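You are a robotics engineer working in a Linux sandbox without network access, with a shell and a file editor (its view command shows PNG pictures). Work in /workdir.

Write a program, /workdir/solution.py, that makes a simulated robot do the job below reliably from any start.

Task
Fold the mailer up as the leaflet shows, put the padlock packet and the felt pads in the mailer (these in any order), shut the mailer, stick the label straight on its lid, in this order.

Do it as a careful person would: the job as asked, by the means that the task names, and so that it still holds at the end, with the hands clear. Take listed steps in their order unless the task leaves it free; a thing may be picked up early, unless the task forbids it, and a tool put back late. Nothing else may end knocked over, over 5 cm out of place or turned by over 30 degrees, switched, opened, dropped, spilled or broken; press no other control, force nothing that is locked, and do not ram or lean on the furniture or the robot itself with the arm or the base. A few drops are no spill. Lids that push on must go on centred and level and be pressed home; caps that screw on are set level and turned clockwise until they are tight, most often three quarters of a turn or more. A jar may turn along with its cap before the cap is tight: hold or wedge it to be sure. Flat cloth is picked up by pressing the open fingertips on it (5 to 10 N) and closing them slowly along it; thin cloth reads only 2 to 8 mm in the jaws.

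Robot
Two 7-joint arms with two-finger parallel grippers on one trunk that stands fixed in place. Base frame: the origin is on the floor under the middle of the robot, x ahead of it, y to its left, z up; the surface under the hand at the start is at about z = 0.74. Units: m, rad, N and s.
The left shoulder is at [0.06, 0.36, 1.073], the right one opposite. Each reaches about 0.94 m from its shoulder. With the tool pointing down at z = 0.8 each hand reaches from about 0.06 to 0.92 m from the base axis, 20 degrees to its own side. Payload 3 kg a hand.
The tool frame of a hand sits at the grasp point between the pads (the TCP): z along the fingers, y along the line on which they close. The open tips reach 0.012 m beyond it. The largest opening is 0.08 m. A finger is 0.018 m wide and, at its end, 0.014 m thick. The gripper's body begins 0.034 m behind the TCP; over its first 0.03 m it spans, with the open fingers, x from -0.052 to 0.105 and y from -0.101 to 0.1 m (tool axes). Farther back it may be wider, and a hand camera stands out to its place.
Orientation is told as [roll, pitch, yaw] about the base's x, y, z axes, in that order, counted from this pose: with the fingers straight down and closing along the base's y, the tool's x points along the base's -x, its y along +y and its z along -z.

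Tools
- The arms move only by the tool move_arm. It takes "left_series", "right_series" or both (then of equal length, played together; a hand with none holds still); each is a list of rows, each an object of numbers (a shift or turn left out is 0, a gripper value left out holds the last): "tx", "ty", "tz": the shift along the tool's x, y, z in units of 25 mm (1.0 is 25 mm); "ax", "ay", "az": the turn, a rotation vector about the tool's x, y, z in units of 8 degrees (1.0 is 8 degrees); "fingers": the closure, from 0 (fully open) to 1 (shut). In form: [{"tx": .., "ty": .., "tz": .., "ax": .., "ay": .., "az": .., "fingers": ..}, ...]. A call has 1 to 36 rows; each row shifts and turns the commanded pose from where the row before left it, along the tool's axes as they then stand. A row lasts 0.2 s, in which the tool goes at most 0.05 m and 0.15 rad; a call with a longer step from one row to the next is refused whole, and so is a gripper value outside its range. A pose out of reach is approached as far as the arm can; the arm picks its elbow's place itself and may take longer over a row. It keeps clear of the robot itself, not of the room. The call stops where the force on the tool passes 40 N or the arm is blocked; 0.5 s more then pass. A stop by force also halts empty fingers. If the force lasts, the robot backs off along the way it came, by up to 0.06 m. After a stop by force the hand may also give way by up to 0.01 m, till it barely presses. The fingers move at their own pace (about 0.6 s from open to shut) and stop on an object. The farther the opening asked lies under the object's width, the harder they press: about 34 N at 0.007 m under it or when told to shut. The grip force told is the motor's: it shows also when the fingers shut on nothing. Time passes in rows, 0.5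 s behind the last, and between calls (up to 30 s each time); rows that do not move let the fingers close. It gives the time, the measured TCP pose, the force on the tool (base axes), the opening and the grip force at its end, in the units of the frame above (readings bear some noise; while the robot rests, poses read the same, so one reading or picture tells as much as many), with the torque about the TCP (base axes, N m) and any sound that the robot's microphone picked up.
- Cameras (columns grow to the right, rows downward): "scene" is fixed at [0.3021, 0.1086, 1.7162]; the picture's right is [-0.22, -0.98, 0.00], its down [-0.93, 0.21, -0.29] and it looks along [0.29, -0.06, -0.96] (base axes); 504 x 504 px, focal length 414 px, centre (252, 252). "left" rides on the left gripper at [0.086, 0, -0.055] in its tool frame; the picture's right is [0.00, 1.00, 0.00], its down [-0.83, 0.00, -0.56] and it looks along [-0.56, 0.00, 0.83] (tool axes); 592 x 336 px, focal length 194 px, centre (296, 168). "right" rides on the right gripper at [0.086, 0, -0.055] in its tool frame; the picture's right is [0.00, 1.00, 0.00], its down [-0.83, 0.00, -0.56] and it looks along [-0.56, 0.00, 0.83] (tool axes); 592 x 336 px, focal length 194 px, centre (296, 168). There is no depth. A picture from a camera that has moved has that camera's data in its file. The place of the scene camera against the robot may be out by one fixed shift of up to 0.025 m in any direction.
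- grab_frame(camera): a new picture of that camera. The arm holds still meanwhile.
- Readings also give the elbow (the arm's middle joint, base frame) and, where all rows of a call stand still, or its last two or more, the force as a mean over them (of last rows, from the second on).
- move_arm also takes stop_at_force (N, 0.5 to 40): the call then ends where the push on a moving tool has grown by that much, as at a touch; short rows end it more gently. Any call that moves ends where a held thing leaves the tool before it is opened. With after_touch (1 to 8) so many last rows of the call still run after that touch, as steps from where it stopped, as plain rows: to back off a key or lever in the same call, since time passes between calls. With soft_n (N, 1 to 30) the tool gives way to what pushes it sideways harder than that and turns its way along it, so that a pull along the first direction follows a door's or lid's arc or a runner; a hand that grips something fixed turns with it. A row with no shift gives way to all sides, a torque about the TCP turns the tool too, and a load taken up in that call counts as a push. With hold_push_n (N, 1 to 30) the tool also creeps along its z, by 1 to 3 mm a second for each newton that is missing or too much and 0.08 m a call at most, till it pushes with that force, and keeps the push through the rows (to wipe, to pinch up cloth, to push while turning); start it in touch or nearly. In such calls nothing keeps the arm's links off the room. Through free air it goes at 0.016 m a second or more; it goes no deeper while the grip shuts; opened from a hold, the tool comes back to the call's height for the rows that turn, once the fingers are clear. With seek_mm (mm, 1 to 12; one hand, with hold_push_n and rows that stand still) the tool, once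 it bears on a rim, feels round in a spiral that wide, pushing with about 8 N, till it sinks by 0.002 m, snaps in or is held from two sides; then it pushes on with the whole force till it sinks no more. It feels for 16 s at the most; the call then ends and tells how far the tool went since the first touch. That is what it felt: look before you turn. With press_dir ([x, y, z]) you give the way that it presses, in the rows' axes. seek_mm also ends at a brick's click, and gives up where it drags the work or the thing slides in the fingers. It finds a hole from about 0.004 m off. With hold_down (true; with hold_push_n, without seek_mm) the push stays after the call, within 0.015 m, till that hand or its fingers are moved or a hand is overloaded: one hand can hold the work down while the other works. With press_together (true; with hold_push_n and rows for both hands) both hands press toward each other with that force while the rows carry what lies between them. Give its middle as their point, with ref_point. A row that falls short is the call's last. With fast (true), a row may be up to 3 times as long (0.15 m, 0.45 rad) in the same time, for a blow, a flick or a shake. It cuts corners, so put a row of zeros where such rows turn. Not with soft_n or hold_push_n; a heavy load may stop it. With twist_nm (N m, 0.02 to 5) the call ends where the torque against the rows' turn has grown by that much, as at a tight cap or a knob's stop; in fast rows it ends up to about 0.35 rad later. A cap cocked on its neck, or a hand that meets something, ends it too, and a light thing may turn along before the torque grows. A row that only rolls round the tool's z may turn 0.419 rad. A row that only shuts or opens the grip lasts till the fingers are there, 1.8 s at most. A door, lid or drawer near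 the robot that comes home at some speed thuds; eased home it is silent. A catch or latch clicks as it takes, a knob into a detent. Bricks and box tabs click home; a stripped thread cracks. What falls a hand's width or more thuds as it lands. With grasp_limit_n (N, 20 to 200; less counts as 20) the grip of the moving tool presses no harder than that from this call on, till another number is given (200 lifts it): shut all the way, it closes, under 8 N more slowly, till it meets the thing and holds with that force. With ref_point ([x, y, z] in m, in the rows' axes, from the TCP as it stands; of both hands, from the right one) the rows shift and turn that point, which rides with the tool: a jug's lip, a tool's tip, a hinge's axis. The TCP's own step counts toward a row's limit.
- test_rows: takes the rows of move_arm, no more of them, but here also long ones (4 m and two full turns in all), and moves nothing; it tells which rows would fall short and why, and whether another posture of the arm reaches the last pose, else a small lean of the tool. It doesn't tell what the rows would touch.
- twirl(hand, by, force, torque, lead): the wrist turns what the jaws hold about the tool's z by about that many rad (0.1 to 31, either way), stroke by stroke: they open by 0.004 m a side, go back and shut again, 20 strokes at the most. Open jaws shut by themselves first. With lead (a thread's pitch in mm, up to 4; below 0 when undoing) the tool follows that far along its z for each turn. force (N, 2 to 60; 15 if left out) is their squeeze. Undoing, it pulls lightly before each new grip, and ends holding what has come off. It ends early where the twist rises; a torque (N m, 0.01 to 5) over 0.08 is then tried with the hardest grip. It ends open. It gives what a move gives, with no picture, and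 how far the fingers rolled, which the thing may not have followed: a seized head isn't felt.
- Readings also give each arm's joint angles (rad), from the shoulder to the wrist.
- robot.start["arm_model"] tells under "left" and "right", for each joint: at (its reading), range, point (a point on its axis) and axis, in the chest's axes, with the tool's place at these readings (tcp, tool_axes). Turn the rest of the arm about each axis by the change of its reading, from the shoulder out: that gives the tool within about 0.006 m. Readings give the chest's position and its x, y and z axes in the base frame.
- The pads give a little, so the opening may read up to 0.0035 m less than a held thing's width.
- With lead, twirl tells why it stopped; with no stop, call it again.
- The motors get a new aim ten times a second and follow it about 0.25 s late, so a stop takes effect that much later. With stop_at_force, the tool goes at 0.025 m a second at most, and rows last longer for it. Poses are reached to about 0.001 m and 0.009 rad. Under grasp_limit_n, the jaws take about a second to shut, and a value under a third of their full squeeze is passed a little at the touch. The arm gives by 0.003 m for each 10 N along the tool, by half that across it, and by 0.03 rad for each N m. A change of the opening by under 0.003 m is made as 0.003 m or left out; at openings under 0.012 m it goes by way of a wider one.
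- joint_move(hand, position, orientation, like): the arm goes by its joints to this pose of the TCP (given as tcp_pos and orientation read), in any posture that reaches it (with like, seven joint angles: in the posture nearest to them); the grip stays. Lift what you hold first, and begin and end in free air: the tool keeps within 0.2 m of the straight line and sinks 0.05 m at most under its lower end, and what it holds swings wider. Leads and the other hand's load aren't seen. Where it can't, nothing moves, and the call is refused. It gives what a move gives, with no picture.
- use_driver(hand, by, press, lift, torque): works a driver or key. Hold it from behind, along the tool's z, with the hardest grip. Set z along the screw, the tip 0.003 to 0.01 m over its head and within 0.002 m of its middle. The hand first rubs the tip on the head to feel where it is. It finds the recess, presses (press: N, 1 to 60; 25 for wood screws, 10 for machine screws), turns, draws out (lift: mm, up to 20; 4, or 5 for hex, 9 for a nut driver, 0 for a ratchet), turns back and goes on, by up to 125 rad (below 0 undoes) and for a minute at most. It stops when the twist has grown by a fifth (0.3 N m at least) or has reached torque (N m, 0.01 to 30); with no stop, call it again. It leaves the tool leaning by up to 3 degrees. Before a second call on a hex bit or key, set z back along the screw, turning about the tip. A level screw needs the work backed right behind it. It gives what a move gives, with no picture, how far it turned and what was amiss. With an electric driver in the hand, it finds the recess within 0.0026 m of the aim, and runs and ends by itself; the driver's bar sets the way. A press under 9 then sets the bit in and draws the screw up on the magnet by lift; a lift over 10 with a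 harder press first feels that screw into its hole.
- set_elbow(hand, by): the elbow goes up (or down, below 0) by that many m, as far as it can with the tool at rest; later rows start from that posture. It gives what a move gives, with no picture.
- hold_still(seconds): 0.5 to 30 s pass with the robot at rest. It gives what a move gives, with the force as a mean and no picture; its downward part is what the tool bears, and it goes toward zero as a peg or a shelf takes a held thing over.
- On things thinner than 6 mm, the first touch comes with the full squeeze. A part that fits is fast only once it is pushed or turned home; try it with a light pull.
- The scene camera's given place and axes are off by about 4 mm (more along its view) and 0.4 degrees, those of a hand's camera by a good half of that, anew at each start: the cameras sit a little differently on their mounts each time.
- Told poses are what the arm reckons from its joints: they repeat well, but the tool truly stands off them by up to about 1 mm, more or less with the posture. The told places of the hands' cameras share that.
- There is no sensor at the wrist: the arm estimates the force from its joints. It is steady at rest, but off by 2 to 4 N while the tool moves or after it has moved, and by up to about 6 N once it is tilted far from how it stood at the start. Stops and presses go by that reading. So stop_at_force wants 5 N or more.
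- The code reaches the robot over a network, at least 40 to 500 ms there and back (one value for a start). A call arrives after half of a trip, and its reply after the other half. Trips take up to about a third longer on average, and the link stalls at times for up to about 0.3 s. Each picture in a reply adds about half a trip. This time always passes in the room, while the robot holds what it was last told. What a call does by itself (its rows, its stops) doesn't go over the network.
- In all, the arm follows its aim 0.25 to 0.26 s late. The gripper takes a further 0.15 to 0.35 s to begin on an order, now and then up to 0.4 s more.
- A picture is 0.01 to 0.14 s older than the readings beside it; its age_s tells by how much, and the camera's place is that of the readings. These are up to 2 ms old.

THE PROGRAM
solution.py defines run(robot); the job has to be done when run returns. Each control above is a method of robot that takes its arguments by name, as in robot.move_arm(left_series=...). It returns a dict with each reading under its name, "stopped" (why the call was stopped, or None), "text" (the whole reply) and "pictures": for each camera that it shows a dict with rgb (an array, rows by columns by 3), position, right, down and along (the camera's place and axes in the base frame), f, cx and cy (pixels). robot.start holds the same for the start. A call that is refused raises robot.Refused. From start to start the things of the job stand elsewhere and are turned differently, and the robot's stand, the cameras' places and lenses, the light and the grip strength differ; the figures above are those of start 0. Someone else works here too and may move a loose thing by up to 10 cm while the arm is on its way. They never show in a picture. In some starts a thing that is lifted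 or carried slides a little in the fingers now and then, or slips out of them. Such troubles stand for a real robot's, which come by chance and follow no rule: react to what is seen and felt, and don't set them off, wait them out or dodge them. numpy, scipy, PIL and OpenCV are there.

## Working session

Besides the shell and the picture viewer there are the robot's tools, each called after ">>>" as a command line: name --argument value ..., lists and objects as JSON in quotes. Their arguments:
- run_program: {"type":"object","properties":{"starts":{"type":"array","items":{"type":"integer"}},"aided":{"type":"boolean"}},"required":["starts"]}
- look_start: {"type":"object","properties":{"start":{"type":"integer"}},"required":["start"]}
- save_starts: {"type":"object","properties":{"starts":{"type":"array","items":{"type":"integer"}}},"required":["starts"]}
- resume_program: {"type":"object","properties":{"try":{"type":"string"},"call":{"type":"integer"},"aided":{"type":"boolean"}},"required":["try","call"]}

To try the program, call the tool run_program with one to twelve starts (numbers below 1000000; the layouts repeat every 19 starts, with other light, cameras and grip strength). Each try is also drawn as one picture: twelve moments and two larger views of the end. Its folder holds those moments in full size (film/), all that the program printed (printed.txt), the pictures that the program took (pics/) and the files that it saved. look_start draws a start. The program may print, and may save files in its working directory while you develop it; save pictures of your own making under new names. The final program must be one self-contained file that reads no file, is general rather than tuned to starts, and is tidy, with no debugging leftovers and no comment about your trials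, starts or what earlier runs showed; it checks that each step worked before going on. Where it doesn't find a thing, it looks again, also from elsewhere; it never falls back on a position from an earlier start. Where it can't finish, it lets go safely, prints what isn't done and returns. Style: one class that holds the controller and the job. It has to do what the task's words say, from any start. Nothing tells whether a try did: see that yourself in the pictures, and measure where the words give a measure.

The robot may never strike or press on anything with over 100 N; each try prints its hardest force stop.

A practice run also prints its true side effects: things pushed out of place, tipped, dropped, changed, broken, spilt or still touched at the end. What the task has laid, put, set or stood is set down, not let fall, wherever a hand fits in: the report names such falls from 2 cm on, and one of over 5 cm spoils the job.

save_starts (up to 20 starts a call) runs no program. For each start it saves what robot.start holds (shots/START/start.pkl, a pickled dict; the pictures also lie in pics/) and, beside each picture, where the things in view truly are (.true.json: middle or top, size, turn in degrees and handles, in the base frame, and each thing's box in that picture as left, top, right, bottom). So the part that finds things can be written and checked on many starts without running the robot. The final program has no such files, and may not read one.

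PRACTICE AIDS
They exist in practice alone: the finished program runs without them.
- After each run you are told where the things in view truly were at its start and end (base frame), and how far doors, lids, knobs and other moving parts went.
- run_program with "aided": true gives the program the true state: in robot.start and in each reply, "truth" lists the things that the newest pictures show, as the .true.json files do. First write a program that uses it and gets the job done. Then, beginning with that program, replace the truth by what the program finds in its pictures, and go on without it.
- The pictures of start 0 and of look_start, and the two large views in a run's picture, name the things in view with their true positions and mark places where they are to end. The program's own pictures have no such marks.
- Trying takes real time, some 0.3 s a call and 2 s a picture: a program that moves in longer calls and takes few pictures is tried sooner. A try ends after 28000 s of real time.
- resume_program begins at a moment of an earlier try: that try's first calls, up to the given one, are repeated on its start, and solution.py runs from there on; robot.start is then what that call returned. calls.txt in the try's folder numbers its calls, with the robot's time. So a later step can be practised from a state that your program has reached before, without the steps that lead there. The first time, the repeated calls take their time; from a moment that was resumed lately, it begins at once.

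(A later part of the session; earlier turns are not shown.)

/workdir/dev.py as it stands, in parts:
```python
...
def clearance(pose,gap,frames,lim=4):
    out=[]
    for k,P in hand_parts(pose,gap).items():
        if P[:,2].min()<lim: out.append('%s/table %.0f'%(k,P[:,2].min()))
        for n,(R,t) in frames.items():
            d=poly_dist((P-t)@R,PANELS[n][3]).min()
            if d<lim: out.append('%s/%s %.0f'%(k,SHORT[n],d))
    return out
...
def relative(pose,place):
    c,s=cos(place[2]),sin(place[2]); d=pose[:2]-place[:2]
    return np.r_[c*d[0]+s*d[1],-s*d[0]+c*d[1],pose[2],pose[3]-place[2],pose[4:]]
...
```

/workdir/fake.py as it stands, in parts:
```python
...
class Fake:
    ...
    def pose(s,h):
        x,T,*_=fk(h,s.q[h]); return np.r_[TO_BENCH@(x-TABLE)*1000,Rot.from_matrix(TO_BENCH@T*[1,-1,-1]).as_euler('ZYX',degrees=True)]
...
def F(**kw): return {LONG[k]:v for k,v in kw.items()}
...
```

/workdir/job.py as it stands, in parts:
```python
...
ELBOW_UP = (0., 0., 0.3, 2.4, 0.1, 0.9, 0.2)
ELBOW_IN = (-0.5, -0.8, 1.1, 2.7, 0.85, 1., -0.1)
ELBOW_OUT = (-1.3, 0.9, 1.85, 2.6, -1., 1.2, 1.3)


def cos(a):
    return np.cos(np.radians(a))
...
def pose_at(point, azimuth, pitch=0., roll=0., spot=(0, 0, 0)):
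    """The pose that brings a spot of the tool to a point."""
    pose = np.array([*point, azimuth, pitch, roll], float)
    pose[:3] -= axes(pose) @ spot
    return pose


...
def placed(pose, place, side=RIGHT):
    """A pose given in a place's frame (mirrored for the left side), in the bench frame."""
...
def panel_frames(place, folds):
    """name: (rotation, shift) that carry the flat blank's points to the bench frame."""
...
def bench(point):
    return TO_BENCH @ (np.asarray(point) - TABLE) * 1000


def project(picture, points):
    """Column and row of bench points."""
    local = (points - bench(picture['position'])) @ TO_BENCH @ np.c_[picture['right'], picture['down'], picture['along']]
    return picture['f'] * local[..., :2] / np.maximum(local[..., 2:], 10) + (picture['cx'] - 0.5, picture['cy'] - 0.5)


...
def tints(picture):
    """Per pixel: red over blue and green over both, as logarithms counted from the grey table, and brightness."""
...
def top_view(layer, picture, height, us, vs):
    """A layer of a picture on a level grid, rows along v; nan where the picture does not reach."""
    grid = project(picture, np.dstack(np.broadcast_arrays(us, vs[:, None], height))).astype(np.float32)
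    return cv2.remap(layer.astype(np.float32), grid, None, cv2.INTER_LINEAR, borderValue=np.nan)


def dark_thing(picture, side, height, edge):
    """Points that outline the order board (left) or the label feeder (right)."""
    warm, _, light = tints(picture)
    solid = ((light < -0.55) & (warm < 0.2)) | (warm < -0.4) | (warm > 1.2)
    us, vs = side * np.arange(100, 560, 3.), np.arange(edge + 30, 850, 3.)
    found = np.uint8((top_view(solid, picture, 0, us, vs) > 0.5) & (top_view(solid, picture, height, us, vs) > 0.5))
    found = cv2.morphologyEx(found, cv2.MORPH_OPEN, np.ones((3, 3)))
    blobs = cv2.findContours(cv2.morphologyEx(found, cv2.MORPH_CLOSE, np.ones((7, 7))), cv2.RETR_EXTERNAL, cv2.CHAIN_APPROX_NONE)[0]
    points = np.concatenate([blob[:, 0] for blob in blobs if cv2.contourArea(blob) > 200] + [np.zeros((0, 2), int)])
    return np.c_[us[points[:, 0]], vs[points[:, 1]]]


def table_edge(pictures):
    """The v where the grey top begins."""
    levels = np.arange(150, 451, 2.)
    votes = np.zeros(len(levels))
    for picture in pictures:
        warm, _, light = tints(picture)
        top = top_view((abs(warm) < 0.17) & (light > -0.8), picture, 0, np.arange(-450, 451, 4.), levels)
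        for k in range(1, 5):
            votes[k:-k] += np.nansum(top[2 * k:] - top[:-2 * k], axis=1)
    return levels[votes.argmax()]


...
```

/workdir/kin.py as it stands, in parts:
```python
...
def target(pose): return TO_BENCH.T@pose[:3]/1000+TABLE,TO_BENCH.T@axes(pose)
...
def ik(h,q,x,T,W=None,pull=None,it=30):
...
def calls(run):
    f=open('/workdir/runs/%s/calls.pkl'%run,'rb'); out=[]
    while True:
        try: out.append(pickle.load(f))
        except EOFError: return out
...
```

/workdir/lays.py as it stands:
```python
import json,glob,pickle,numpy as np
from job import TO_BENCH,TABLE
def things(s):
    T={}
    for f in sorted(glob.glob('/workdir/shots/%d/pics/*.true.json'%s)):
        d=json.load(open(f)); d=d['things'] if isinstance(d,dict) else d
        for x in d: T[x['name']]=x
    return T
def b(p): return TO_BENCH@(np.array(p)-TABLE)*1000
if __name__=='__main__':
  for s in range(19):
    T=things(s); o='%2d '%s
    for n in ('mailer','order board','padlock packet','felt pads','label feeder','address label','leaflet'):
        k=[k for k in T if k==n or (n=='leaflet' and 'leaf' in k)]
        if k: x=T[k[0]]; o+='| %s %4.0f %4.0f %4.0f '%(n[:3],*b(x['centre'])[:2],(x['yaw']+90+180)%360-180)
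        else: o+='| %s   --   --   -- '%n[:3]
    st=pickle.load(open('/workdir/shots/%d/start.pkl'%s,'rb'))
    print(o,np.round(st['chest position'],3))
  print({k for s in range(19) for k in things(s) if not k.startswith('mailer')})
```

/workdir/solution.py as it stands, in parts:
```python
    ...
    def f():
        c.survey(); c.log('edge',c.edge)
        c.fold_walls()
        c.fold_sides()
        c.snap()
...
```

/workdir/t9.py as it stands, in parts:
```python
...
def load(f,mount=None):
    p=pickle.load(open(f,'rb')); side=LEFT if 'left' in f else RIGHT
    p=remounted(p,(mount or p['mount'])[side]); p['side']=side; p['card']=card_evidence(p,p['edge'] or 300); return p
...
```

View /workdir/runs/039_start9/film.png

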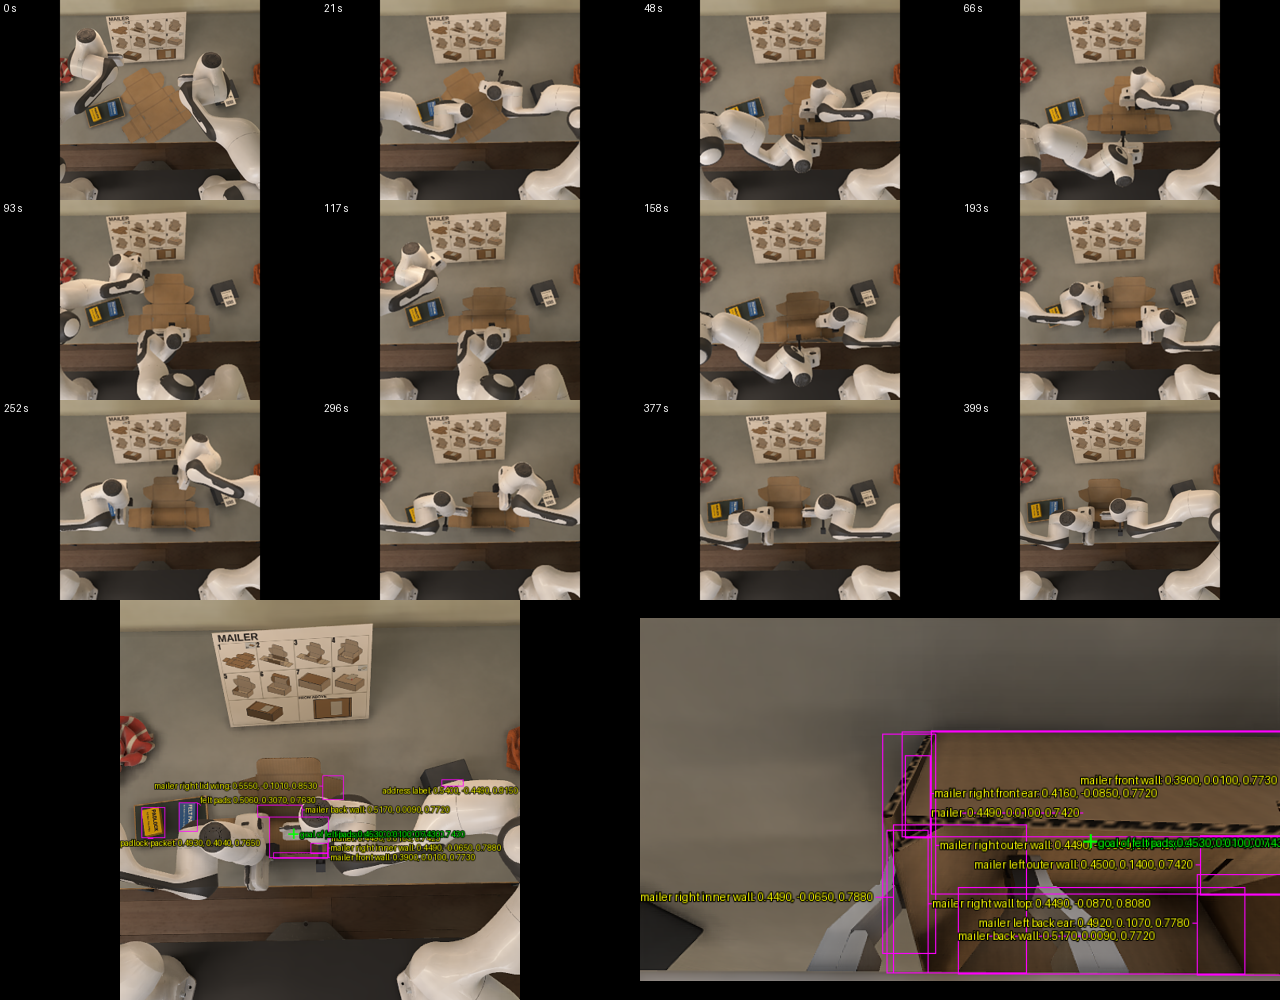

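```bash
cd /workdir && ls runs/039_start9/pics | wc -l; ls runs/039_start9/pics | sed -n '1,12p'; sed -n '86,92p' runs/039_start9/calls.txt | cut -c1-200; grep -n "tilted\|def raise_side_wall" -A0 job_old3.py; sed -n '/def raise_side_wall/,/def roll_inner/p' job_old3.py
```

```text
54
000_left.json
000_left.png
000_right.json
000_right.png
000_scene.json
000_scene.png
003_left.json
003_left.png
004_right.json
004_right.png
008_left.json
008_left.png
86 220.8 s move_arm
87 222.8 s move_arm
88 227.3 s move_arm
89 229.1 s move_arm
90 230.8 s move_arm
91 237.8 s move_arm
92 239.8 s move_arm
593:    def raise_side_wall(self, side):
594:        def tilted(angle):
--
605:        self.move({holder: self.on_box(holder, [tilted(a) for a in (3, 6, 9)]),
--
608:        self.move({holder: self.on_box(holder, [tilted(a) for a in (6, 3, 0)] + [shifted(HOLD, w=-1.5)]),
    def raise_side_wall(self, side):
        def tilted(angle):
            return np.r_[(98, 0, 0) + turn((0, 1, 0), angle) @ (HOLD[:3] - (98, 0, 0)), HOLD[3:] + (0, angle, 0)]

        def arc(angle):
            return pose_at((98 + 118 * cos(angle) + 1.5 * sin(angle), -35, 1.5 + 118 * sin(angle) - 1.5 * cos(angle)),
                           0, np.interp(angle, [20, 60, 90], [25, 30, 25]), spot=(-9, 0, TIP))

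        def over(angle):
            return pose_at((93 - 45 * sin(angle) + 1.5 * cos(angle), -35, 66 + 45 * cos(angle) + 1.5 * sin(angle)),
                           0, np.interp(angle, [0, 60], [25, 10]), spot=(-9, 0, TIP))
        holder = -side
        self.move({holder: self.on_box(holder, [tilted(a) for a in (3, 6, 9)]),
                   side: self.on_box(side, [pose_at((230, -35, 130), -45, 10), (pose_at((270, -35, 110), 0, 25), SHUT)])})
        self.work(side, [shifted(arc(18), u=40), arc(18), arc(27)])
        self.move({holder: self.on_box(holder, [tilted(a) for a in (6, 3, 0)] + [shifted(HOLD, w=-1.5)]),
                   side: self.on_box(side, [arc(a) for a in (32, 37, 42, 47)])})
        self.work(side, [arc(a) for a in range(55, 91, 7)] + [over(a) for a in range(10, 101, 10)], wait=3.)
        self.work(side, [over(a) for a in range(80, 19, -20)] + [shifted(over(20), u=50, w=20)])

    def roll_inner_wall(self, side):
```

```bash
cd /workdir && sed -n 1,34p kin.py && cat fake.py
```

```text
"""offline arm model"""
import os; os.environ["OMP_NUM_THREADS"]=os.environ["OPENBLAS_NUM_THREADS"]="1"
import pickle,numpy as np
from scipy.spatial.transform import Rotation as Rot
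from job import TO_BENCH,TABLE,axes
ST=pickle.load(open('/workdir/shots/14/start.pkl','rb')); MODEL=ST['arm_model']; CHEST=np.array(ST['chest position'])
def rod(a,t):
    K=np.array([[0,-a[2],a[1]],[a[2],0,-a[0]],[-a[1],a[0],0]]); return np.eye(3)+np.sin(t)*K+(1-np.cos(t))*K@K
def fk(h,q):
    m=MODEL[h]; R=np.eye(3); t=np.zeros(3); P=[];A=[]
    for p,a,at,qq in zip(m['point'],m['axis'],m['at'],q):
        p=R@p+t; a=R@a; a=a/np.linalg.norm(a); P.append(p+CHEST);A.append(a)
        Q=rod(a,qq-at); R=Q@R; t=Q@(t-p)+p
    x=R@m['tcp']+t+CHEST; T=R@np.array(m['tool_axes']).T
    P=np.array(P);A=np.array(A)
    return x,T,np.r_[np.cross(A,x-P).T,A.T],P,A
def target(pose): return TO_BENCH.T@pose[:3]/1000+TABLE,TO_BENCH.T@axes(pose)
def err(h,q,x,T):
    x0,T0,J,_,_=fk(h,q); return np.r_[x-x0,Rot.from_matrix(T@T0.T).as_rotvec()],J
def ik(h,q,x,T,W=None,pull=None,it=30):
    q=np.array(q,float); r=np.array(MODEL[h]['range'])
    for i in range(it):
        e,J=err(h,q,x,T)
        if np.abs(e).max()<2e-5 and i>0: break
        w=np.ones(7) if W is None else W.copy()
        for k in range(3):
            Jw=J*w; d=w*(Jw.T@np.linalg.solve(Jw@Jw.T+1e-5*np.eye(6),e))
            if pull is not None and i==0:
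                n=np.linalg.svd(J)[2][-1]; d=d+n*(n@pull(q))
            hit=((q+d<r[:,0])|(q+d>r[:,1]))&(w>0)
            if not hit.any(): break
            w[hit]=0
        d*=min(1,0.3/np.abs(d).max()); q=np.clip(q+d,r[:,0],r[:,1])
    return q,err(h,q,x,T)[0]
"""kinematics-only stand-in for the robot"""
from kin import *
import dev
from job import *
class Refused(Exception): pass
class Fake:
    Refused=Refused
    def __init__(s,q=None):
        s.q={h:np.array(q[h] if q else ST[h+'_joint angles'],float) for h in ('left','right')}; s.g={'left':.08,'right':.08}; s.t=0; s.cmd={}
        for h in s.q: s.cmd[h]=fk(h,s.q[h])[:2]
        s.start={**s.rep(),'arm_model':MODEL}; s.reset()
    def reset(s): s.worst={'left':(9,0),'right':(9,0),'arms':(999,),'short':0,'jump':0}
    def rep(s,text=''):
        r={'time':s.t,'stopped':None,'text':text,'chest position':CHEST}
        for h,q in s.q.items():
            x,T,*_=fk(h,q); r[h+'_tcp_pos']=x; r[h+'_orientation']=Rot.from_matrix(T*[-1,1,-1]).as_euler('xyz'); r[h+'_ft_force']=np.zeros(3); r[h+'_finger_gap']=s.g[h]; r[h+'_joint angles']=q.copy()
        return r
    def pose(s,h):
        x,T,*_=fk(h,s.q[h]); return np.r_[TO_BENCH@(x-TABLE)*1000,Rot.from_matrix(TO_BENCH@T*[1,-1,-1]).as_euler('ZYX',degrees=True)]
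    def check(s):
        for h,q in s.q.items():
            r=np.array(MODEL[h]['range']); m=np.minimum(q-r[:,0],r[:,1]-q); s.worst[h]=min(s.worst[h],(m.min(),m.argmin()+1))
        s.worst['arms']=min(s.worst['arms'],dev.arms_apart(*[dev.arm_spheres(MODEL[h],CHEST,s.q[h],s.pose(h),s.g[h]*1000) for h in s.q]))
    def move_arm(s,**kw):
        n=max(len(kw.get(h+'_series',[])) for h in s.q)
        for i in range(n):
            busy=False
            for h in s.q:
                if h+'_series' not in kw: continue
                row=kw[h+'_series'][i]; x,T=s.cmd[h]
                if 'fingers' in row: s.g[h]=.08*(1-row['fingers'])
                if max(abs(v) for k,v in row.items() if k!='fingers')<1e-6: continue
                busy=True
                x=x+T@np.array([row[a] for a in ('tx','ty','tz')])*.025; T=T@Rot.from_rotvec(np.radians(8)*np.array([row[a] for a in ('ax','ay','az')])).as_matrix()
                s.cmd[h]=x,T; q,e=ik(h,s.q[h],x,T,it=12); s.worst['jump']=max(s.worst['jump'],abs(q-s.q[h]).max()); s.q[h]=q
                s.worst['short']=max(s.worst['short'],np.linalg.norm(e[:3])*1000+np.linalg.norm(e[3:])*100)
                if 'fingers' in row: s.g[h]=.08*(1-row['fingers'])
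            s.t+=.2
            if not busy or (i%2 and i<n-1): continue
            for h in s.q:
                if h+'_series' in kw and getattr(s,'watch',None): s.watch(h)
            s.check()
        s.t+=.8
        return s.rep('click')
    def joint_move(s,hand,position,orientation,like):
        x=np.array(position); T=Rot.from_euler('xyz',orientation).as_matrix()*[-1,1,-1]; like=np.array(like); q=like.copy()
        for i in range(15): q,e=ik(hand,q,x,T,pull=lambda q:.7*(like-q))
        s.q[hand]=q; s.cmd[hand]=x,T; s.t+=3; return s.rep()
    def hold_still(s,seconds): s.t+=seconds; return s.rep()
    def summary(s):
        w=s.worst; o='L %.2f q%d R %.2f q%d'%(*w['left'],*w['right'])+' arms %.0f %s/%s'%w['arms']+(' SHORT %.0f'%w['short'] if w['short']>1 else '')+(' jump %.1f'%w['jump'] if w['jump']>.5 else ''); s.reset(); return o
import sys
class Dry(Packer):
    verbose=True; folds=None; skip=(); lim=6; joints=False
    def move(s,paths,**kw):
        s.robot.watch=s.watch if s.folds is not None else None; s.near={}
        ok=super().move(paths,**kw)
        if s.verbose: print('  ',dev.where(),s.robot.summary(),*[HAND[h][0]+str(s.robot.q[HAND[h]].round(2)) for h in paths if s.joints],
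            ' '.join('%s %.0f'%kv for kv in s.near.items()))
        return ok
    def watch(s,h):
        fr={k:v for k,v in panel_frames(s.box,s.folds).items() if dev.SHORT[k] not in s.skip}
        for c in dev.clearance(s.robot.pose(h),s.robot.g[h]*1000,fr,s.lim):
            k,d=c.split(); k=h[0]+':'+k; s.near[k]=min(s.near.get(k,99),float(d))
LONG={v:k for k,v in dev.SHORT.items()}
def F(**kw): return {LONG[k]:v for k,v in kw.items()}
def state(run,n):
    """joint angles and aims after a mark"""
    d=pickle.load(open('/workdir/runs/%s/state_%d.pkl'%(run,n),'rb')); rep=[c for c in calls(run) if 'left_tcp_pos' in c[2]][-1][2]
    c=Dry(Fake({h:rep[h+'_joint angles'] for h in ('left','right')})); c.box=d['box']; return c
```

```bash
cd /workdir && cat > sw.py <<'E'
"""joint-space path of the swings in a run: lowest clearance to the mailer"""
from fake import *
run=sys.argv[1]; C=calls(run)
box=np.array(list(map(float,sys.argv[2].split(',')))); fr=panel_frames(box,F(BW=76,LID=-13,FW=39))
for i in map(int,sys.argv[3:]):
    k,kw,r=C[i]; h=kw['hand']; a=np.array([c for c in C[:i] if h+'_joint angles' in c[2]][-1][2][h+'_joint angles']); b=np.array(r[h+'_joint angles'])
    print(i,h,a.round(1),b.round(1)); f=Fake()
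    for t in np.linspace(0,1,11):
        f.q[h]=a+(b-a)*t; p=f.pose(h); print('  ',dev.relative(p,box).round(0),dev.clearance(p,80,fr,30))
E
python sw.py 039_start9 120,408,0 53 54
```

```text
53 right [-0.6 -0.6  1.   2.8  0.7  0.9 -0.2] [-1.6  1.1  1.9  2.5 -1.   1.3 -2.2]
   [150.   0. 220. -91.   0.  -0.] []
   [155. -22. 179. -73. -12.  -1.] []
   [155. -44. 150. -52. -20.  -9.] []
   [150. -62. 132. -30. -21. -21.] []
   [142. -73. 125.  -8. -15. -31.] []
   [134. -73. 127.  10.  -4. -35.] []
   [126. -62. 136.  27.   7. -33.] []
   [122. -41. 153.  45.  14. -25.] []
   [126.  -9. 180.  63.  15. -15.] []
   [140.  29. 215.  78.  10.  -5.] []
   [171.  69. 261.  89.   0.  -0.] []
54 left [-0.4  0.3  0.8  2.  -0.1  1.  -2. ] [-1.2  0.9  1.8  2.5 -0.9  1.2 -0.5]
   [-286.  197.  220.  134.   10.   -0.] []
   [-280.  168.  194.  138.   11.    5.] []
   [-272.  141.  176.  142.   12.    9.] []
   [-265.  115.  166.  145.   11.   12.] []
   [-259.   92.  163.  148.   10.   14.] []
   [-253.   72.  166.  151.    8.   15.] []
   [-248.   55.  174.  153.    7.   15.] []
   [-245.   43.  187.  156.    5.   13.] []
   [-244.   33.  205.  160.    3.   10.] []
   [-246.   28.  226.  164.    1.    5.] []
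   [-250.   25.  250.  169.    0.   -0.] []
```

```bash
cd /workdir && mkdir -p v && python - <<'E'
from PIL import Image
import glob
a=[Image.open(f) for f in ('runs/039_start9/p01_left_L6.png','runs/039_start9/p02_right_L6.png','runs/039_start12/p01_left_L6.png','runs/039_start12/p02_right_L6.png','runs/039_start8/p01_left_L6.png','runs/039_start8/p02_right_L6.png')]
W=Image.new('RGB',(592*2,336*3))
for i,x in enumerate(a): W.paste(x,(592*(i%2),336*(i//2)))
W.save('v/a.png')
E
```

```text
(no output)
```

View /workdir/v/a.png

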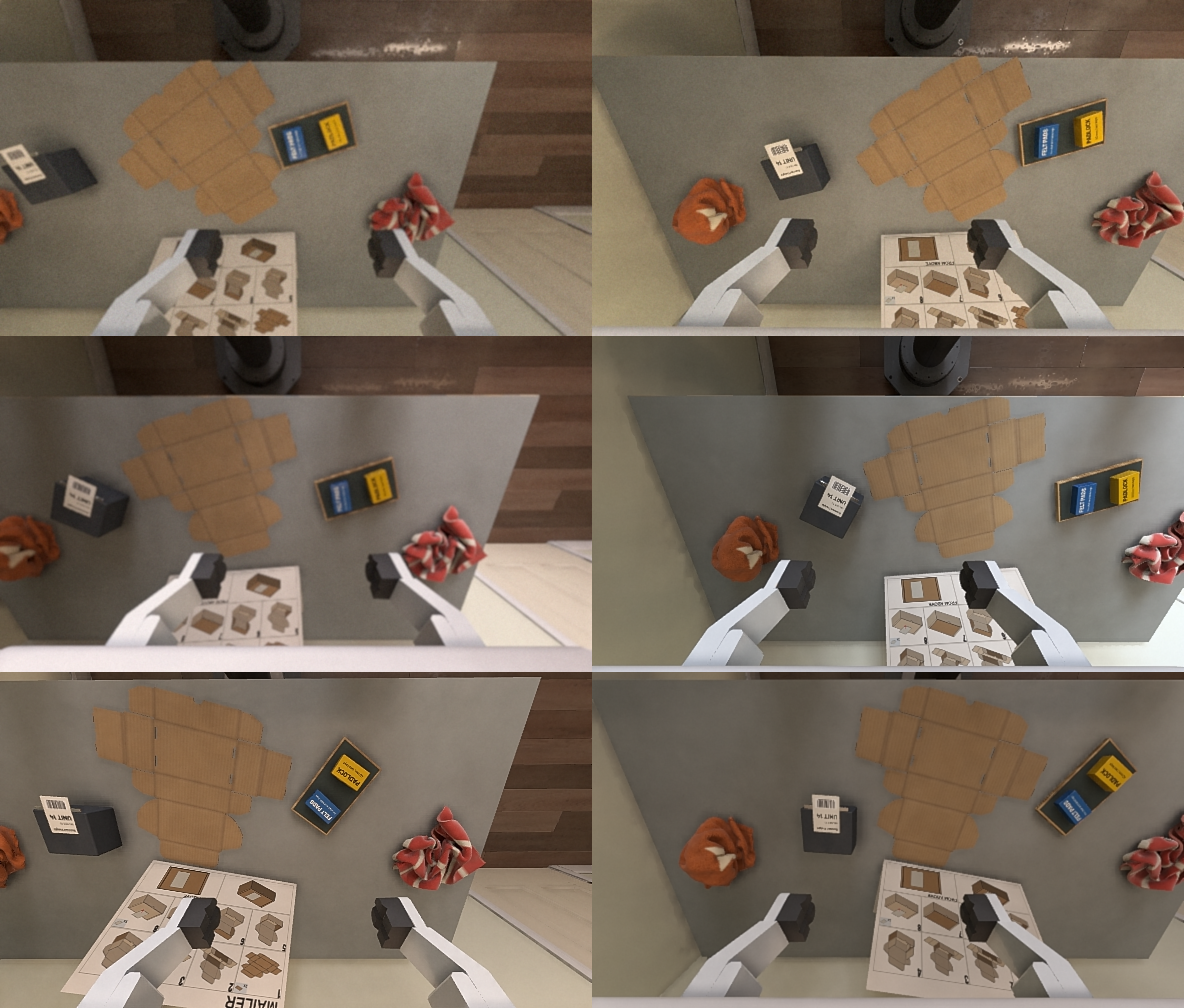

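```bash
cd /workdir && cat > t11.py <<'E'
from job import *
import pickle,json,glob
for s in range(0,19):
    st=pickle.load(open(f'shots/{s}/start.pkl','rb')); o=f'{s:2d}'
    for cam in ('left','right','scene'):
        p=st['pictures'][cam]; T=json.load(open(glob.glob(f'shots/{s}/pics/*{cam}.true.json')[0])); T=T['things'] if isinstance(T,dict) else T
        w,g,l=tints(p)
        for t in T:
            n=t['name']
            if n in ('padlock packet','felt pads','address label') and cam!='scene':
                c=bench(t['centre']); top={'p':36,'f':32,'a':75}[n[0]]
                P=np.array([[c[0]+a,c[1]+b,top] for a in range(-18,19,4) for b in range(-18,19,4)]); q=project(p,P).round().astype(int)
                if q.min()<0 or q[:,0].max()>=w.shape[1] or q[:,1].max()>=w.shape[0]: continue
                o+=' | %s:%s %.2f %.2f %.2f'%(cam[0],n[:3],*[np.median(x[q[:,1],q[:,0]]) for x in (w,g,l)])
    print(o)
E
python t11.py; python - <<'E'
import json,glob
T=json.load(open(glob.glob('/workdir/shots/0/pics/*scene.true.json')[0])); T=T['things'] if isinstance(T,dict) else T
for t in T:
    if 'mailer ' not in t['name'] or 'inside' in t['name']: print(t)
E
```

```text
 0 | l:pad 1.59 0.59 0.20 | l:fel -0.59 -0.02 -0.16 | r:pad 1.46 0.53 0.30 | r:fel -0.65 -0.03 -0.17 | r:add 0.02 -0.02 0.56
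 1 | l:pad 1.45 0.45 0.21 | l:fel -0.86 0.02 -0.49 | r:add 0.05 -0.01 0.48
 2 | l:pad 2.21 0.85 -0.08 | l:fel -0.98 0.02 -0.70 | r:add -0.00 -0.02 0.34
 3 | l:pad 2.50 0.99 0.29 | l:fel -0.94 0.02 -0.33 | r:pad 1.23 0.37 0.53 | r:fel -0.63 -0.03 0.15 | r:add 0.03 -0.01 0.55
 4 | l:pad 2.55 1.00 0.13 | l:fel -0.71 0.01 -0.49 | r:fel -0.75 -0.00 -0.32 | r:add 0.03 -0.01 0.52
 5 | l:pad 1.47 0.49 0.15 | l:fel -0.73 -0.01 -0.33 | r:add 0.05 -0.00 0.40
 6 | l:pad 2.78 1.17 0.23 | l:fel -0.74 0.01 -0.20 | r:pad 2.26 0.90 0.30 | r:fel -0.85 0.01 -0.22 | r:add 0.02 -0.00 0.45
 7 | l:pad 1.90 0.70 0.23 | l:fel -0.59 -0.03 -0.20 | r:fel -0.75 -0.01 -0.23 | r:add 0.04 -0.01 0.52
 8 | r:add 0.02 -0.01 0.53
 9 | r:add 0.04 -0.01 0.51
10 | l:pad 1.02 0.32 -0.01 | l:fel 0.08 -0.02 -1.10 | r:pad 1.41 0.49 0.34 | r:fel -0.54 -0.04 -0.02 | r:add 0.05 -0.01 0.20
11 | l:pad 2.63 1.05 0.09 | l:fel -0.70 -0.01 -0.48 | r:add 0.09 -0.00 0.28
12 | l:pad 2.96 1.22 -0.02 | l:fel -0.63 -0.02 -0.34 | r:add 0.06 -0.00 0.28
13 | l:pad 2.38 0.90 0.18 | l:fel -0.62 -0.03 -0.36 | r:add 0.03 -0.01 0.43
14 | l:pad 2.21 0.87 0.22 | l:fel -0.39 -0.05 0.04 | r:add 0.02 -0.00 0.49
15 | l:pad 1.96 0.72 0.10 | l:fel -0.97 0.03 -0.41 | r:add 0.03 -0.01 0.43
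16 | l:pad 1.14 0.38 0.35 | l:fel -0.95 0.04 -0.33 | r:add 0.04 -0.01 0.55
17 | l:pad 1.59 0.59 0.28 | l:fel -0.77 0.02 -0.35 | r:add 0.00 -0.00 0.56
18 | l:pad 0.63 0.24 0.33 | l:fel -0.96 0.03 -0.38 | r:add -0.03 0.00 0.54
{'name': 'mailer', 'centre': [0.5, 0.056, 0.741], 'size': [0.196, 0.118, 0.003], 'yaw': -118.0, 'tilt': 0, 'foot_top_z': [0.74, 0.743], 'box': [202, 259, 295, 328]}
{'name': 'padlock packet', 'centre': [0.691, 0.295, 0.765], 'size': [0.075, 0.048, 0.022], 'yaw': -19.0, 'tilt': 0, 'foot_top_z': [0.754, 0.776], 'box': [122, 218, 150, 252]}
{'name': 'mailer inside', 'top': [0.503, 0.054, 0.743], 'size': [0.152, 0.091], 'yaw': -118.0}
{'name': 'felt pads', 'centre': [0.729, 0.387, 0.763], 'size': [0.08, 0.045, 0.018], 'yaw': -28.0, 'tilt': 0, 'foot_top_z': [0.754, 0.772], 'box': [80, 210, 112, 246]}
{'name': 'address label', 'centre': [0.631, -0.258, 0.815], 'size': [0.06, 0.085, 0.0], 'yaw': -68.0, 'tilt': 0, 'foot_top_z': [0.814, 0.816], 'box': [347, 185, 389, 226]}
{'name': 'label feeder', 'centre': [0.668, -0.243, 0.777], 'size': [0.12, 0.118, 0.075], 'yaw': -68.0, 'tilt': 0, 'foot_top_z': [0.74, 0.815], 'box': [318, 163, 389, 232]}
{'name': 'order board', 'centre': [0.71, 0.341, 0.747], 'size': [0.12, 0.21, 0.014], 'yaw': -23.0, 'tilt': 0, 'foot_top_z': [0.74, 0.754], 'box': [69, 204, 166, 265]}
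```

```bash
cd /workdir && sed -n 40,80p kin.py; cat t7.py | head -30; cat > t12.py <<'E'
from fake import *
import json,glob
def label(s):
    T=json.load(open(glob.glob(f'shots/{s}/pics/*scene.true.json')[0])); T=T['things'] if isinstance(T,dict) else T
    for t in T:
        if t['name']=='address label': return np.r_[bench(t['centre'])[:2],t['yaw']+90]
    T=json.load(open(glob.glob(f'shots/{s}/pics/*right.true.json')[0])); T=T['things'] if isinstance(T,dict) else T
    for t in T:
        if t['name']=='address label': return np.r_[bench(t['centre'])[:2],t['yaw']+90]
def best(h,pose,seeds):
    x,T=target(pose); r=np.array(MODEL[h]['range']); out=(-1,None)
    for q in seeds:
        q=np.array(q,float)
        for i in range(6):
            q,e=ik(h,q,x,T,pull=lambda q:0.05*(1/np.maximum(q-r[:,0],.05)-1/np.maximum(r[:,1]-q,.05)),it=15)
        m=np.minimum(q-r[:,0],r[:,1]-q).min()
        if abs(e).max()<1e-3 and m>out[0]: out=(m,q)
    return out
if __name__=='__main__':
    print(np.array(MODEL['right']['range']).round(2).tolist())
    for s in (8,9,12,0,6,17):
        L=label(s); print(s,L.round(0))
        for az,r in ((0,55),(0,40),(-180,-55),(-180,-40)):
            pose=placed(pose_at((0,-35,80),az,0,r),L)
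            seeds=[[*P[:6],P[6]-np.radians(az+90)] for P in (ELBOW_UP,ELBOW_IN,ELBOW_OUT)]+[[-1.3,1.2,1.5,2.7,-1.5,.3,0],[0,-.5,0,2.8,0,.2,-np.radians(az+90)]]
            m,q=best('right',pose,seeds); print('    ',az,r,'%.2f'%m,None if q is None else q.round(1))
E
export OMP_NUM_THREADS=1 OPENBLAS_NUM_THREADS=1; timeout 500 python t12.py
```

```text
def manifold(h,pose,q0):
    x,T=target(pose); r=np.array(MODEL[h]['range']); out=[]
    big=dict(MODEL[h]); keep=MODEL[h]['range']; MODEL[h]['range']=[[-9,9]]*7
    q,e=ik(h,q0,x,T,it=200); last=None
    for i in range(400):
        n=np.linalg.svd(fk(h,q)[2])[2][-1]
        if last is not None and n@last<0: n=-n
        last=n; q,e=ik(h,q+0.06*n,x,T); w=(q-r.mean(1)+np.pi)%(2*np.pi)-np.pi+r.mean(1)
        out.append(w)
    MODEL[h]['range']=keep
    return np.array(out)
from lays import *
from job import *
EDGE=[358,259,360,309,308,258,273,307,210,308,310,360,311,258,310,260,312,360,308]
def rect(c,yaw,a,b_):
    P=np.array([(x,y) for x in np.linspace(-a,a,15) for y in np.linspace(-b_,b_,15)])
    return c+P@np.array([[cos(yaw),sin(yaw)],[-sin(yaw),cos(yaw)]])
def layout(s):
    T=things(s); m=T['mailer']; pl=np.r_[b(m['centre'])[:2],m['yaw']+90]
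    l=T['address label']; y=l['yaw']+90; F=rect(b(l['centre'])[:2]+40*np.array([-sin(y),cos(y)]),y,60,59)
    p,q=b(T['padlock packet']['centre'])[:2],b(T['felt pads']['centre'])[:2]; B=rect((p+q)/2,np.degrees(np.arctan2(*(p-q)[::-1])),105,60)
    return pl,F,B
def rel(P,pl): return (P-pl[:2])@np.array([[cos(pl[2]),-sin(pl[2])],[sin(pl[2]),cos(pl[2])]])
def gap(P,r): return np.min(np.max([r[0]-P[:,0],P[:,0]-r[1],r[2]-P[:,1],P[:,1]-r[3]],0))
if __name__=='__main__':
  for s in range(19):
    pl,F,B=layout(s); c=Packer.__new__(Packer); c.around={LEFT:B,RIGHT:F}; flat=[(232,-60,60),(150,-122,122),(142,122,235)]
    goal=c.free_place((40,EDGE[s]),[EDGE[s]+97],{LEFT:flat,RIGHT:flat})
    def sweep(P,r): return min(gap(rel(P,pl+(goal-pl)*k),r) for k in np.linspace(0,1,9))
    print(s,pl.round(),goal,'az-90 %.0f az180 %.0f'%(sweep(F,(67,267,46,104)),sweep(F,(138,219,-25,175))),'| finger/board %.0f wall/board %.0f wing/feeder %.0f wall/feeder %.0f'%(sweep(B,(-181,-153,66,84)),sweep(B,(-232,0,-58,58)),sweep(F,(0,141,150,215)),sweep(F,(0,232,-58,58))))
[[-2.86, 2.86], [-1.73, 1.73], [-2.86, 2.86], [0.1, 3.04], [-2.86, 2.86], [-0.58, 3.12], [-3.65, 2.08]]
8 [343. 494.  -4.]
     0 55 -1.00 None
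     0 40 0.27 [-1.6  0.8  1.3  2.8 -2.6  0.7  0.4]
     -180 -55 -1.00 None
     -180 -40 -1.00 None
9 [449. 540.  15.]
     0 55 -1.00 None
     0 40 0.53 [-1.8  1.1  1.1  2.5 -2.3  0.3 -0.7]
     -180 -55 -1.00 None
     -180 -40 0.02 [-2.   1.5  1.2  2.6 -2.2  0.7  2.1]
12 [323. 538. -29.]
     0 55 0.39 [-0.7  0.4  0.9  2.6 -2.2  1.   1.1]
     0 40 0.50 [ 0.4  0.3 -0.2  2.5 -2.1  0.4  1.1]
     -180 -55 -1.00 None
     -180 -40 0.06 [-2.1 -0.6  2.6  2.7  0.8 -0.5  2. ]
0 [258. 631.  22.]
     0 55 -1.00 None
     0 40 0.52 [-1.2  1.1  1.1  2.3 -2.3  0.4 -0.3]
     -180 -55 -1.00 None
     -180 -40 -1.00 None
6 [242. 557.  13.]
     0 55 -1.00 None
     0 40 0.38 [-1.2  0.9  1.2  2.5 -2.5  0.6  0.1]
     -180 -55 -1.00 None
     -180 -40 -1.00 None
17 [293. 656.  28.]
     0 55 0.22 [-1.4  1.4  1.1  2.2 -2.6  0.3 -0.5]
     0 40 0.60 [-1.2  1.1  1.1  2.2 -2.2  0.3 -0.6]
     -180 -55 -1.00 None
     -180 -40 0.59 [-0.2  0.5  0.4  2.1  2.3  0.1 -1.1]/workdir/kin.py:33: RuntimeWarning: divide by zero encountered in scalar divide
  d*=min(1,0.3/np.abs(d).max()); q=np.clip(q+d,r[:,0],r[:,1])
```

```bash
cd /workdir && export OMP_NUM_THREADS=1 OPENBLAS_NUM_THREADS=1 && python - <<'E'
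s=open('job.py').read()
old=s[s.index("def dark_thing("):s.index("def table_edge(")]
new='''def footprints(picture, mask, levels, us, vs):
    """The outlines of the solid things in a mask that stand between two levels."""
    found = np.uint8(np.all([top_view(mask, picture, level, us, vs) > 0.5 for level in levels], axis=0))
    blobs = cv2.findContours(found, cv2.RETR_EXTERNAL, cv2.CHAIN_APPROX_NONE)[0]
    return [np.c_[us[blob[:, 0, 0]], vs[blob[:, 0, 1]]] for blob in blobs if cv2.contourArea(blob) * (us[1] - us[0]) ** 2 > 900]


def dark_thing(picture, side, height, edge):
    """Points that outline the order board (left) or the label feeder (right)."""
    warm, _, light = tints(picture)
    solid = np.uint8(((light < -0.55) & (warm < 0.2)) | (warm < -0.4) | (warm > 1.2))
    solid = cv2.morphologyEx(cv2.morphologyEx(solid, cv2.MORPH_OPEN, np.ones((3, 3))), cv2.MORPH_CLOSE, np.ones((7, 7)))
    return np.concatenate(footprints(picture, solid, (0, height), side * np.arange(100, 560, 3.), np.arange(edge + 30, 850, 3.))
                          + [np.zeros((0, 2))])


def find_thing(picture, name, support, near, reach):
    """The place of a packet or the label (long side along its v) and how far its size is off, or None."""
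    warm, green, light = tints(picture)
    mask = np.uint8({'padlock packet': (warm > 0.9) & (green > 0.28), 'felt pads': warm < -0.35,
                     'label': (light > 0.22) & (abs(warm) < 0.25)}[name])
    for blob in cv2.findContours(cv2.morphologyEx(mask, cv2.MORPH_CLOSE, np.ones((5, 5))), cv2.RETR_EXTERNAL, cv2.CHAIN_APPROX_NONE)[0]:
        cv2.fillConvexPoly(mask, cv2.convexHull(blob), 1)
    *size, height = SIZES[name]
    grid = np.arange(-reach, reach, reach / 200)
    found = []
    for outline in footprints(picture, mask, (support, support + height), near[0] + grid, near[1] + grid):
        middle, sides, angle = cv2.minAreaRect(np.float32(outline))
        found.append((np.array([*middle, (angle + 90 * (sides[0] < sides[1])) % 180 - 90]), np.abs(np.sort(sides) - size).max()))
    return min(found, key=lambda item: item[1], default=(None, np.inf))


'''
s=s.replace(old,new)
s=s.replace("ELBOW_OUT = (-1.3, 0.9, 1.85, 2.6, -1., 1.2, 1.3)\n","ELBOW_OUT = (-1.3, 0.9, 1.85, 2.6, -1., 1.2, 1.3)\nWRIST_OVER = (-1.3, 1., 1.1, 2.5, -2.3, 0.4, 1.5)\nSIZES = {'padlock packet': (48, 75, 22), 'felt pads': (45, 80, 18), 'label': (60, 85, 0)}\n")
open('job.py','w').write(s)
E
cat > t13.py <<'E'
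from dev import *
import glob
for f in sorted(glob.glob('runs/03[4-9]*/p0[12]_*.pkl')):
    p=pickle.load(open(f,'rb')); T=p['truth']; o=f[5:22]
    for n,tn,sup in (('padlock packet',)*2+(14,),('felt pads',)*2+(14,),('label','address label',75)):
        if tn not in T: continue
        c=bench(T[tn]['centre']); pl,off=find_thing(p,n,sup,c[:2]+30,200)
        o+=' | none' if pl is None else ' | %s %s %.0f off %.0f'%(n[:3],(pl[:2]-c[:2]).round(0),(pl[2]-T[tn]['yaw']-(90 if n=='label' else 0)+90)%180-90,off)
    print(o)
E
python t13.py
```

```text
034_start11/p01_l | pad [-2.  0.] 0 off 8 | fel [-2. -4.] 1 off 10 | lab [-3.  2.] -0 off 4
034_start11/p02_r | pad [ 3. -1.] -0 off 4 | fel [ 3. -2.] -1 off 6 | lab [-5. -2.] 0 off 4
034_start8/p01_le | pad [-2. -1.] -0 off 9 | fel [-1. -1.] -1 off 8 | lab [ 4. -0.] -1 off 6
034_start8/p02_ri | pad [-0. -0.] -1 off 2 | fel [ 0. -2.] 0 off 6 | lab [30. 84.] -86 off 314
034_start9/p01_le | pad [3. 5.] 0 off 9 | fel [2. 4.] -0 off 13 | lab [7. 4.] -1 off 10
034_start9/p02_ri | pad [-7. -1.] -2 off 5 | fel [-6. -3.] 1 off 9 | lab [-2. -5.] 0 off 6
035_start12/p01_l | pad [ 3. -1.] -1 off 8 | fel [ 2. -4.] -0 off 11 | lab [-12.  -6.] -2 off 13
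035_start12/p02_r | pad [-0.  2.] -1 off 6 | fel [ 1. -2.] 0 off 8 | lab [ 5. -6.] -0 off 19
035_start8/p01_le | pad [-2. -1.] -0 off 9 | fel [-1. -1.] -1 off 10 | lab [ 4. -1.] 0 off 6
035_start8/p02_ri | pad [ 0. -1.] 0 off 2 | fel [ 0. -1.] 0 off 6 | lab [30. 84.] -86 off 314
035_start9/p01_le | pad [3. 4.] -1 off 8 | fel [2. 4.] 0 off 14 | lab [7. 4.] -0 off 10
035_start9/p02_ri | pad [-7. -1.] -2 off 5 | fel [-6. -3.] 1 off 9 | lab [-3. -4.] -0 off 5
036_start12/p01_l | pad [ 3. -1.] -1 off 8 | fel [ 2. -4.] -0 off 11 | lab [-12.  -6.] -2 off 13
036_start12/p02_r | pad [-0.  2.] -1 off 6 | fel [ 1. -2.] 0 off 8 | lab [ 5. -6.] -0 off 19
036_start14/p01_l | pad [-5.  3.] 1 off 8 | fel [-2. -1.] 0 off 9 | lab [ 4. -1.] 0 off 6
036_start14/p02_r | pad [-1.  2.] -1 off 4 | fel [ 2. -1.] -1 off 8 | lab [-8.  2.] -2 off 21
036_start8/p01_le | pad [-2. -2.] -1 off 9 | fel [-1. -2.] -0 off 10 | lab [ 4. -0.] -1 off 5
036_start8/p02_ri | pad [-0. -1.] -1 off 2 | fel [ 0. -1.] -0 off 6 | lab [30. 84.] -86 off 314
036_start9/p01_le | pad [3. 5.] 0 off 9 | fel [3. 3.] -0 off 14 | lab [7. 4.] -1 off 9
036_start9/p02_ri | pad [-7. -1.] -2 off 5 | fel [-6. -4.] 1 off 9 | lab [-3. -5.] 0 off 5
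037_start12/p01_l | pad [ 3. -1.] -1 off 8 | fel [ 2. -4.] -0 off 11 | lab [-12.  -6.] -2 off 13
037_start12/p02_r | pad [-0.  2.] -1 off 6 | fel [ 1. -2.] 0 off 8 | lab [ 5. -6.] -0 off 19
037_start8/p01_le | pad [-2. -2.] -1 off 9 | fel [-1. -2.] -0 off 10 | lab [ 4. -0.] -1 off 5
037_start8/p02_ri | pad [-0. -1.] -1 off 2 | fel [ 0. -1.] -0 off 6 | lab [30. 84.] -86 off 314
037_start9/p01_le | pad [3. 5.] 0 off 9 | fel [3. 3.] -0 off 14 | lab [7. 4.] -1 off 9
037_start9/p02_ri | pad [-7. -1.] -2 off 5 | fel [-6. -4.] 1 off 9 | lab [-3. -5.] 0 off 5
038_start12/p01_l | pad [ 3. -1.] -1 off 8 | fel [ 2. -4.] -0 off 11 | lab [-12.  -6.] -2 off 13
038_start12/p02_r | pad [-0.  2.] -1 off 6 | fel [ 1. -2.] 1 off 8 | lab [ 5. -5.] -0 off 19
038_start8/p01_le | pad [-2. -1.] -0 off 9 | fel [-1. -1.] -1 off 10 | lab [ 4. -1.] 0 off 6
038_start8/p02_ri | pad [ 0. -1.] 0 off 2 | fel [ 0. -2.] 0 off 6 | lab [30. 84.] -86 off 314
038_start9/p01_le | pad [3. 4.] -1 off 8 | fel [2. 4.] 0 off 14 | lab [7. 4.] -0 off 10
038_start9/p02_ri | pad [-7. -1.] -2 off 6 | fel [-6. -3.] 1 off 9 | lab [-2. -5.] -0 off 5
039_start12/p01_l | pad [ 3. -1.] -1 off 8 | fel [ 2. -4.] -0 off 11 | lab [-12.  -6.] -2 off 13
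039_start12/p02_r | pad [-0.  2.] -1 off 6 | fel [ 1. -2.] 1 off 8 | lab [ 5. -5.] -0 off 19
039_start8/p01_le | pad [-2. -1.] -0 off 9 | fel [-1. -1.] -1 off 10 | lab [ 4. -1.] 0 off 6
039_start8/p02_ri | pad [ 0. -1.] 0 off 2 | fel [ 0. -2.] 0 off 6 | lab [30. 84.] -86 off 314
039_start9/p01_le | pad [3. 4.] -1 off 8 | fel [2. 4.] 0 off 14 | lab [7. 4.] -0 off 10
039_start9/p02_ri | pad [-7. -1.] -2 off 6 | fel [-6. -3.] 1 off 9 | lab [-2. -5.] -0 off 5
```

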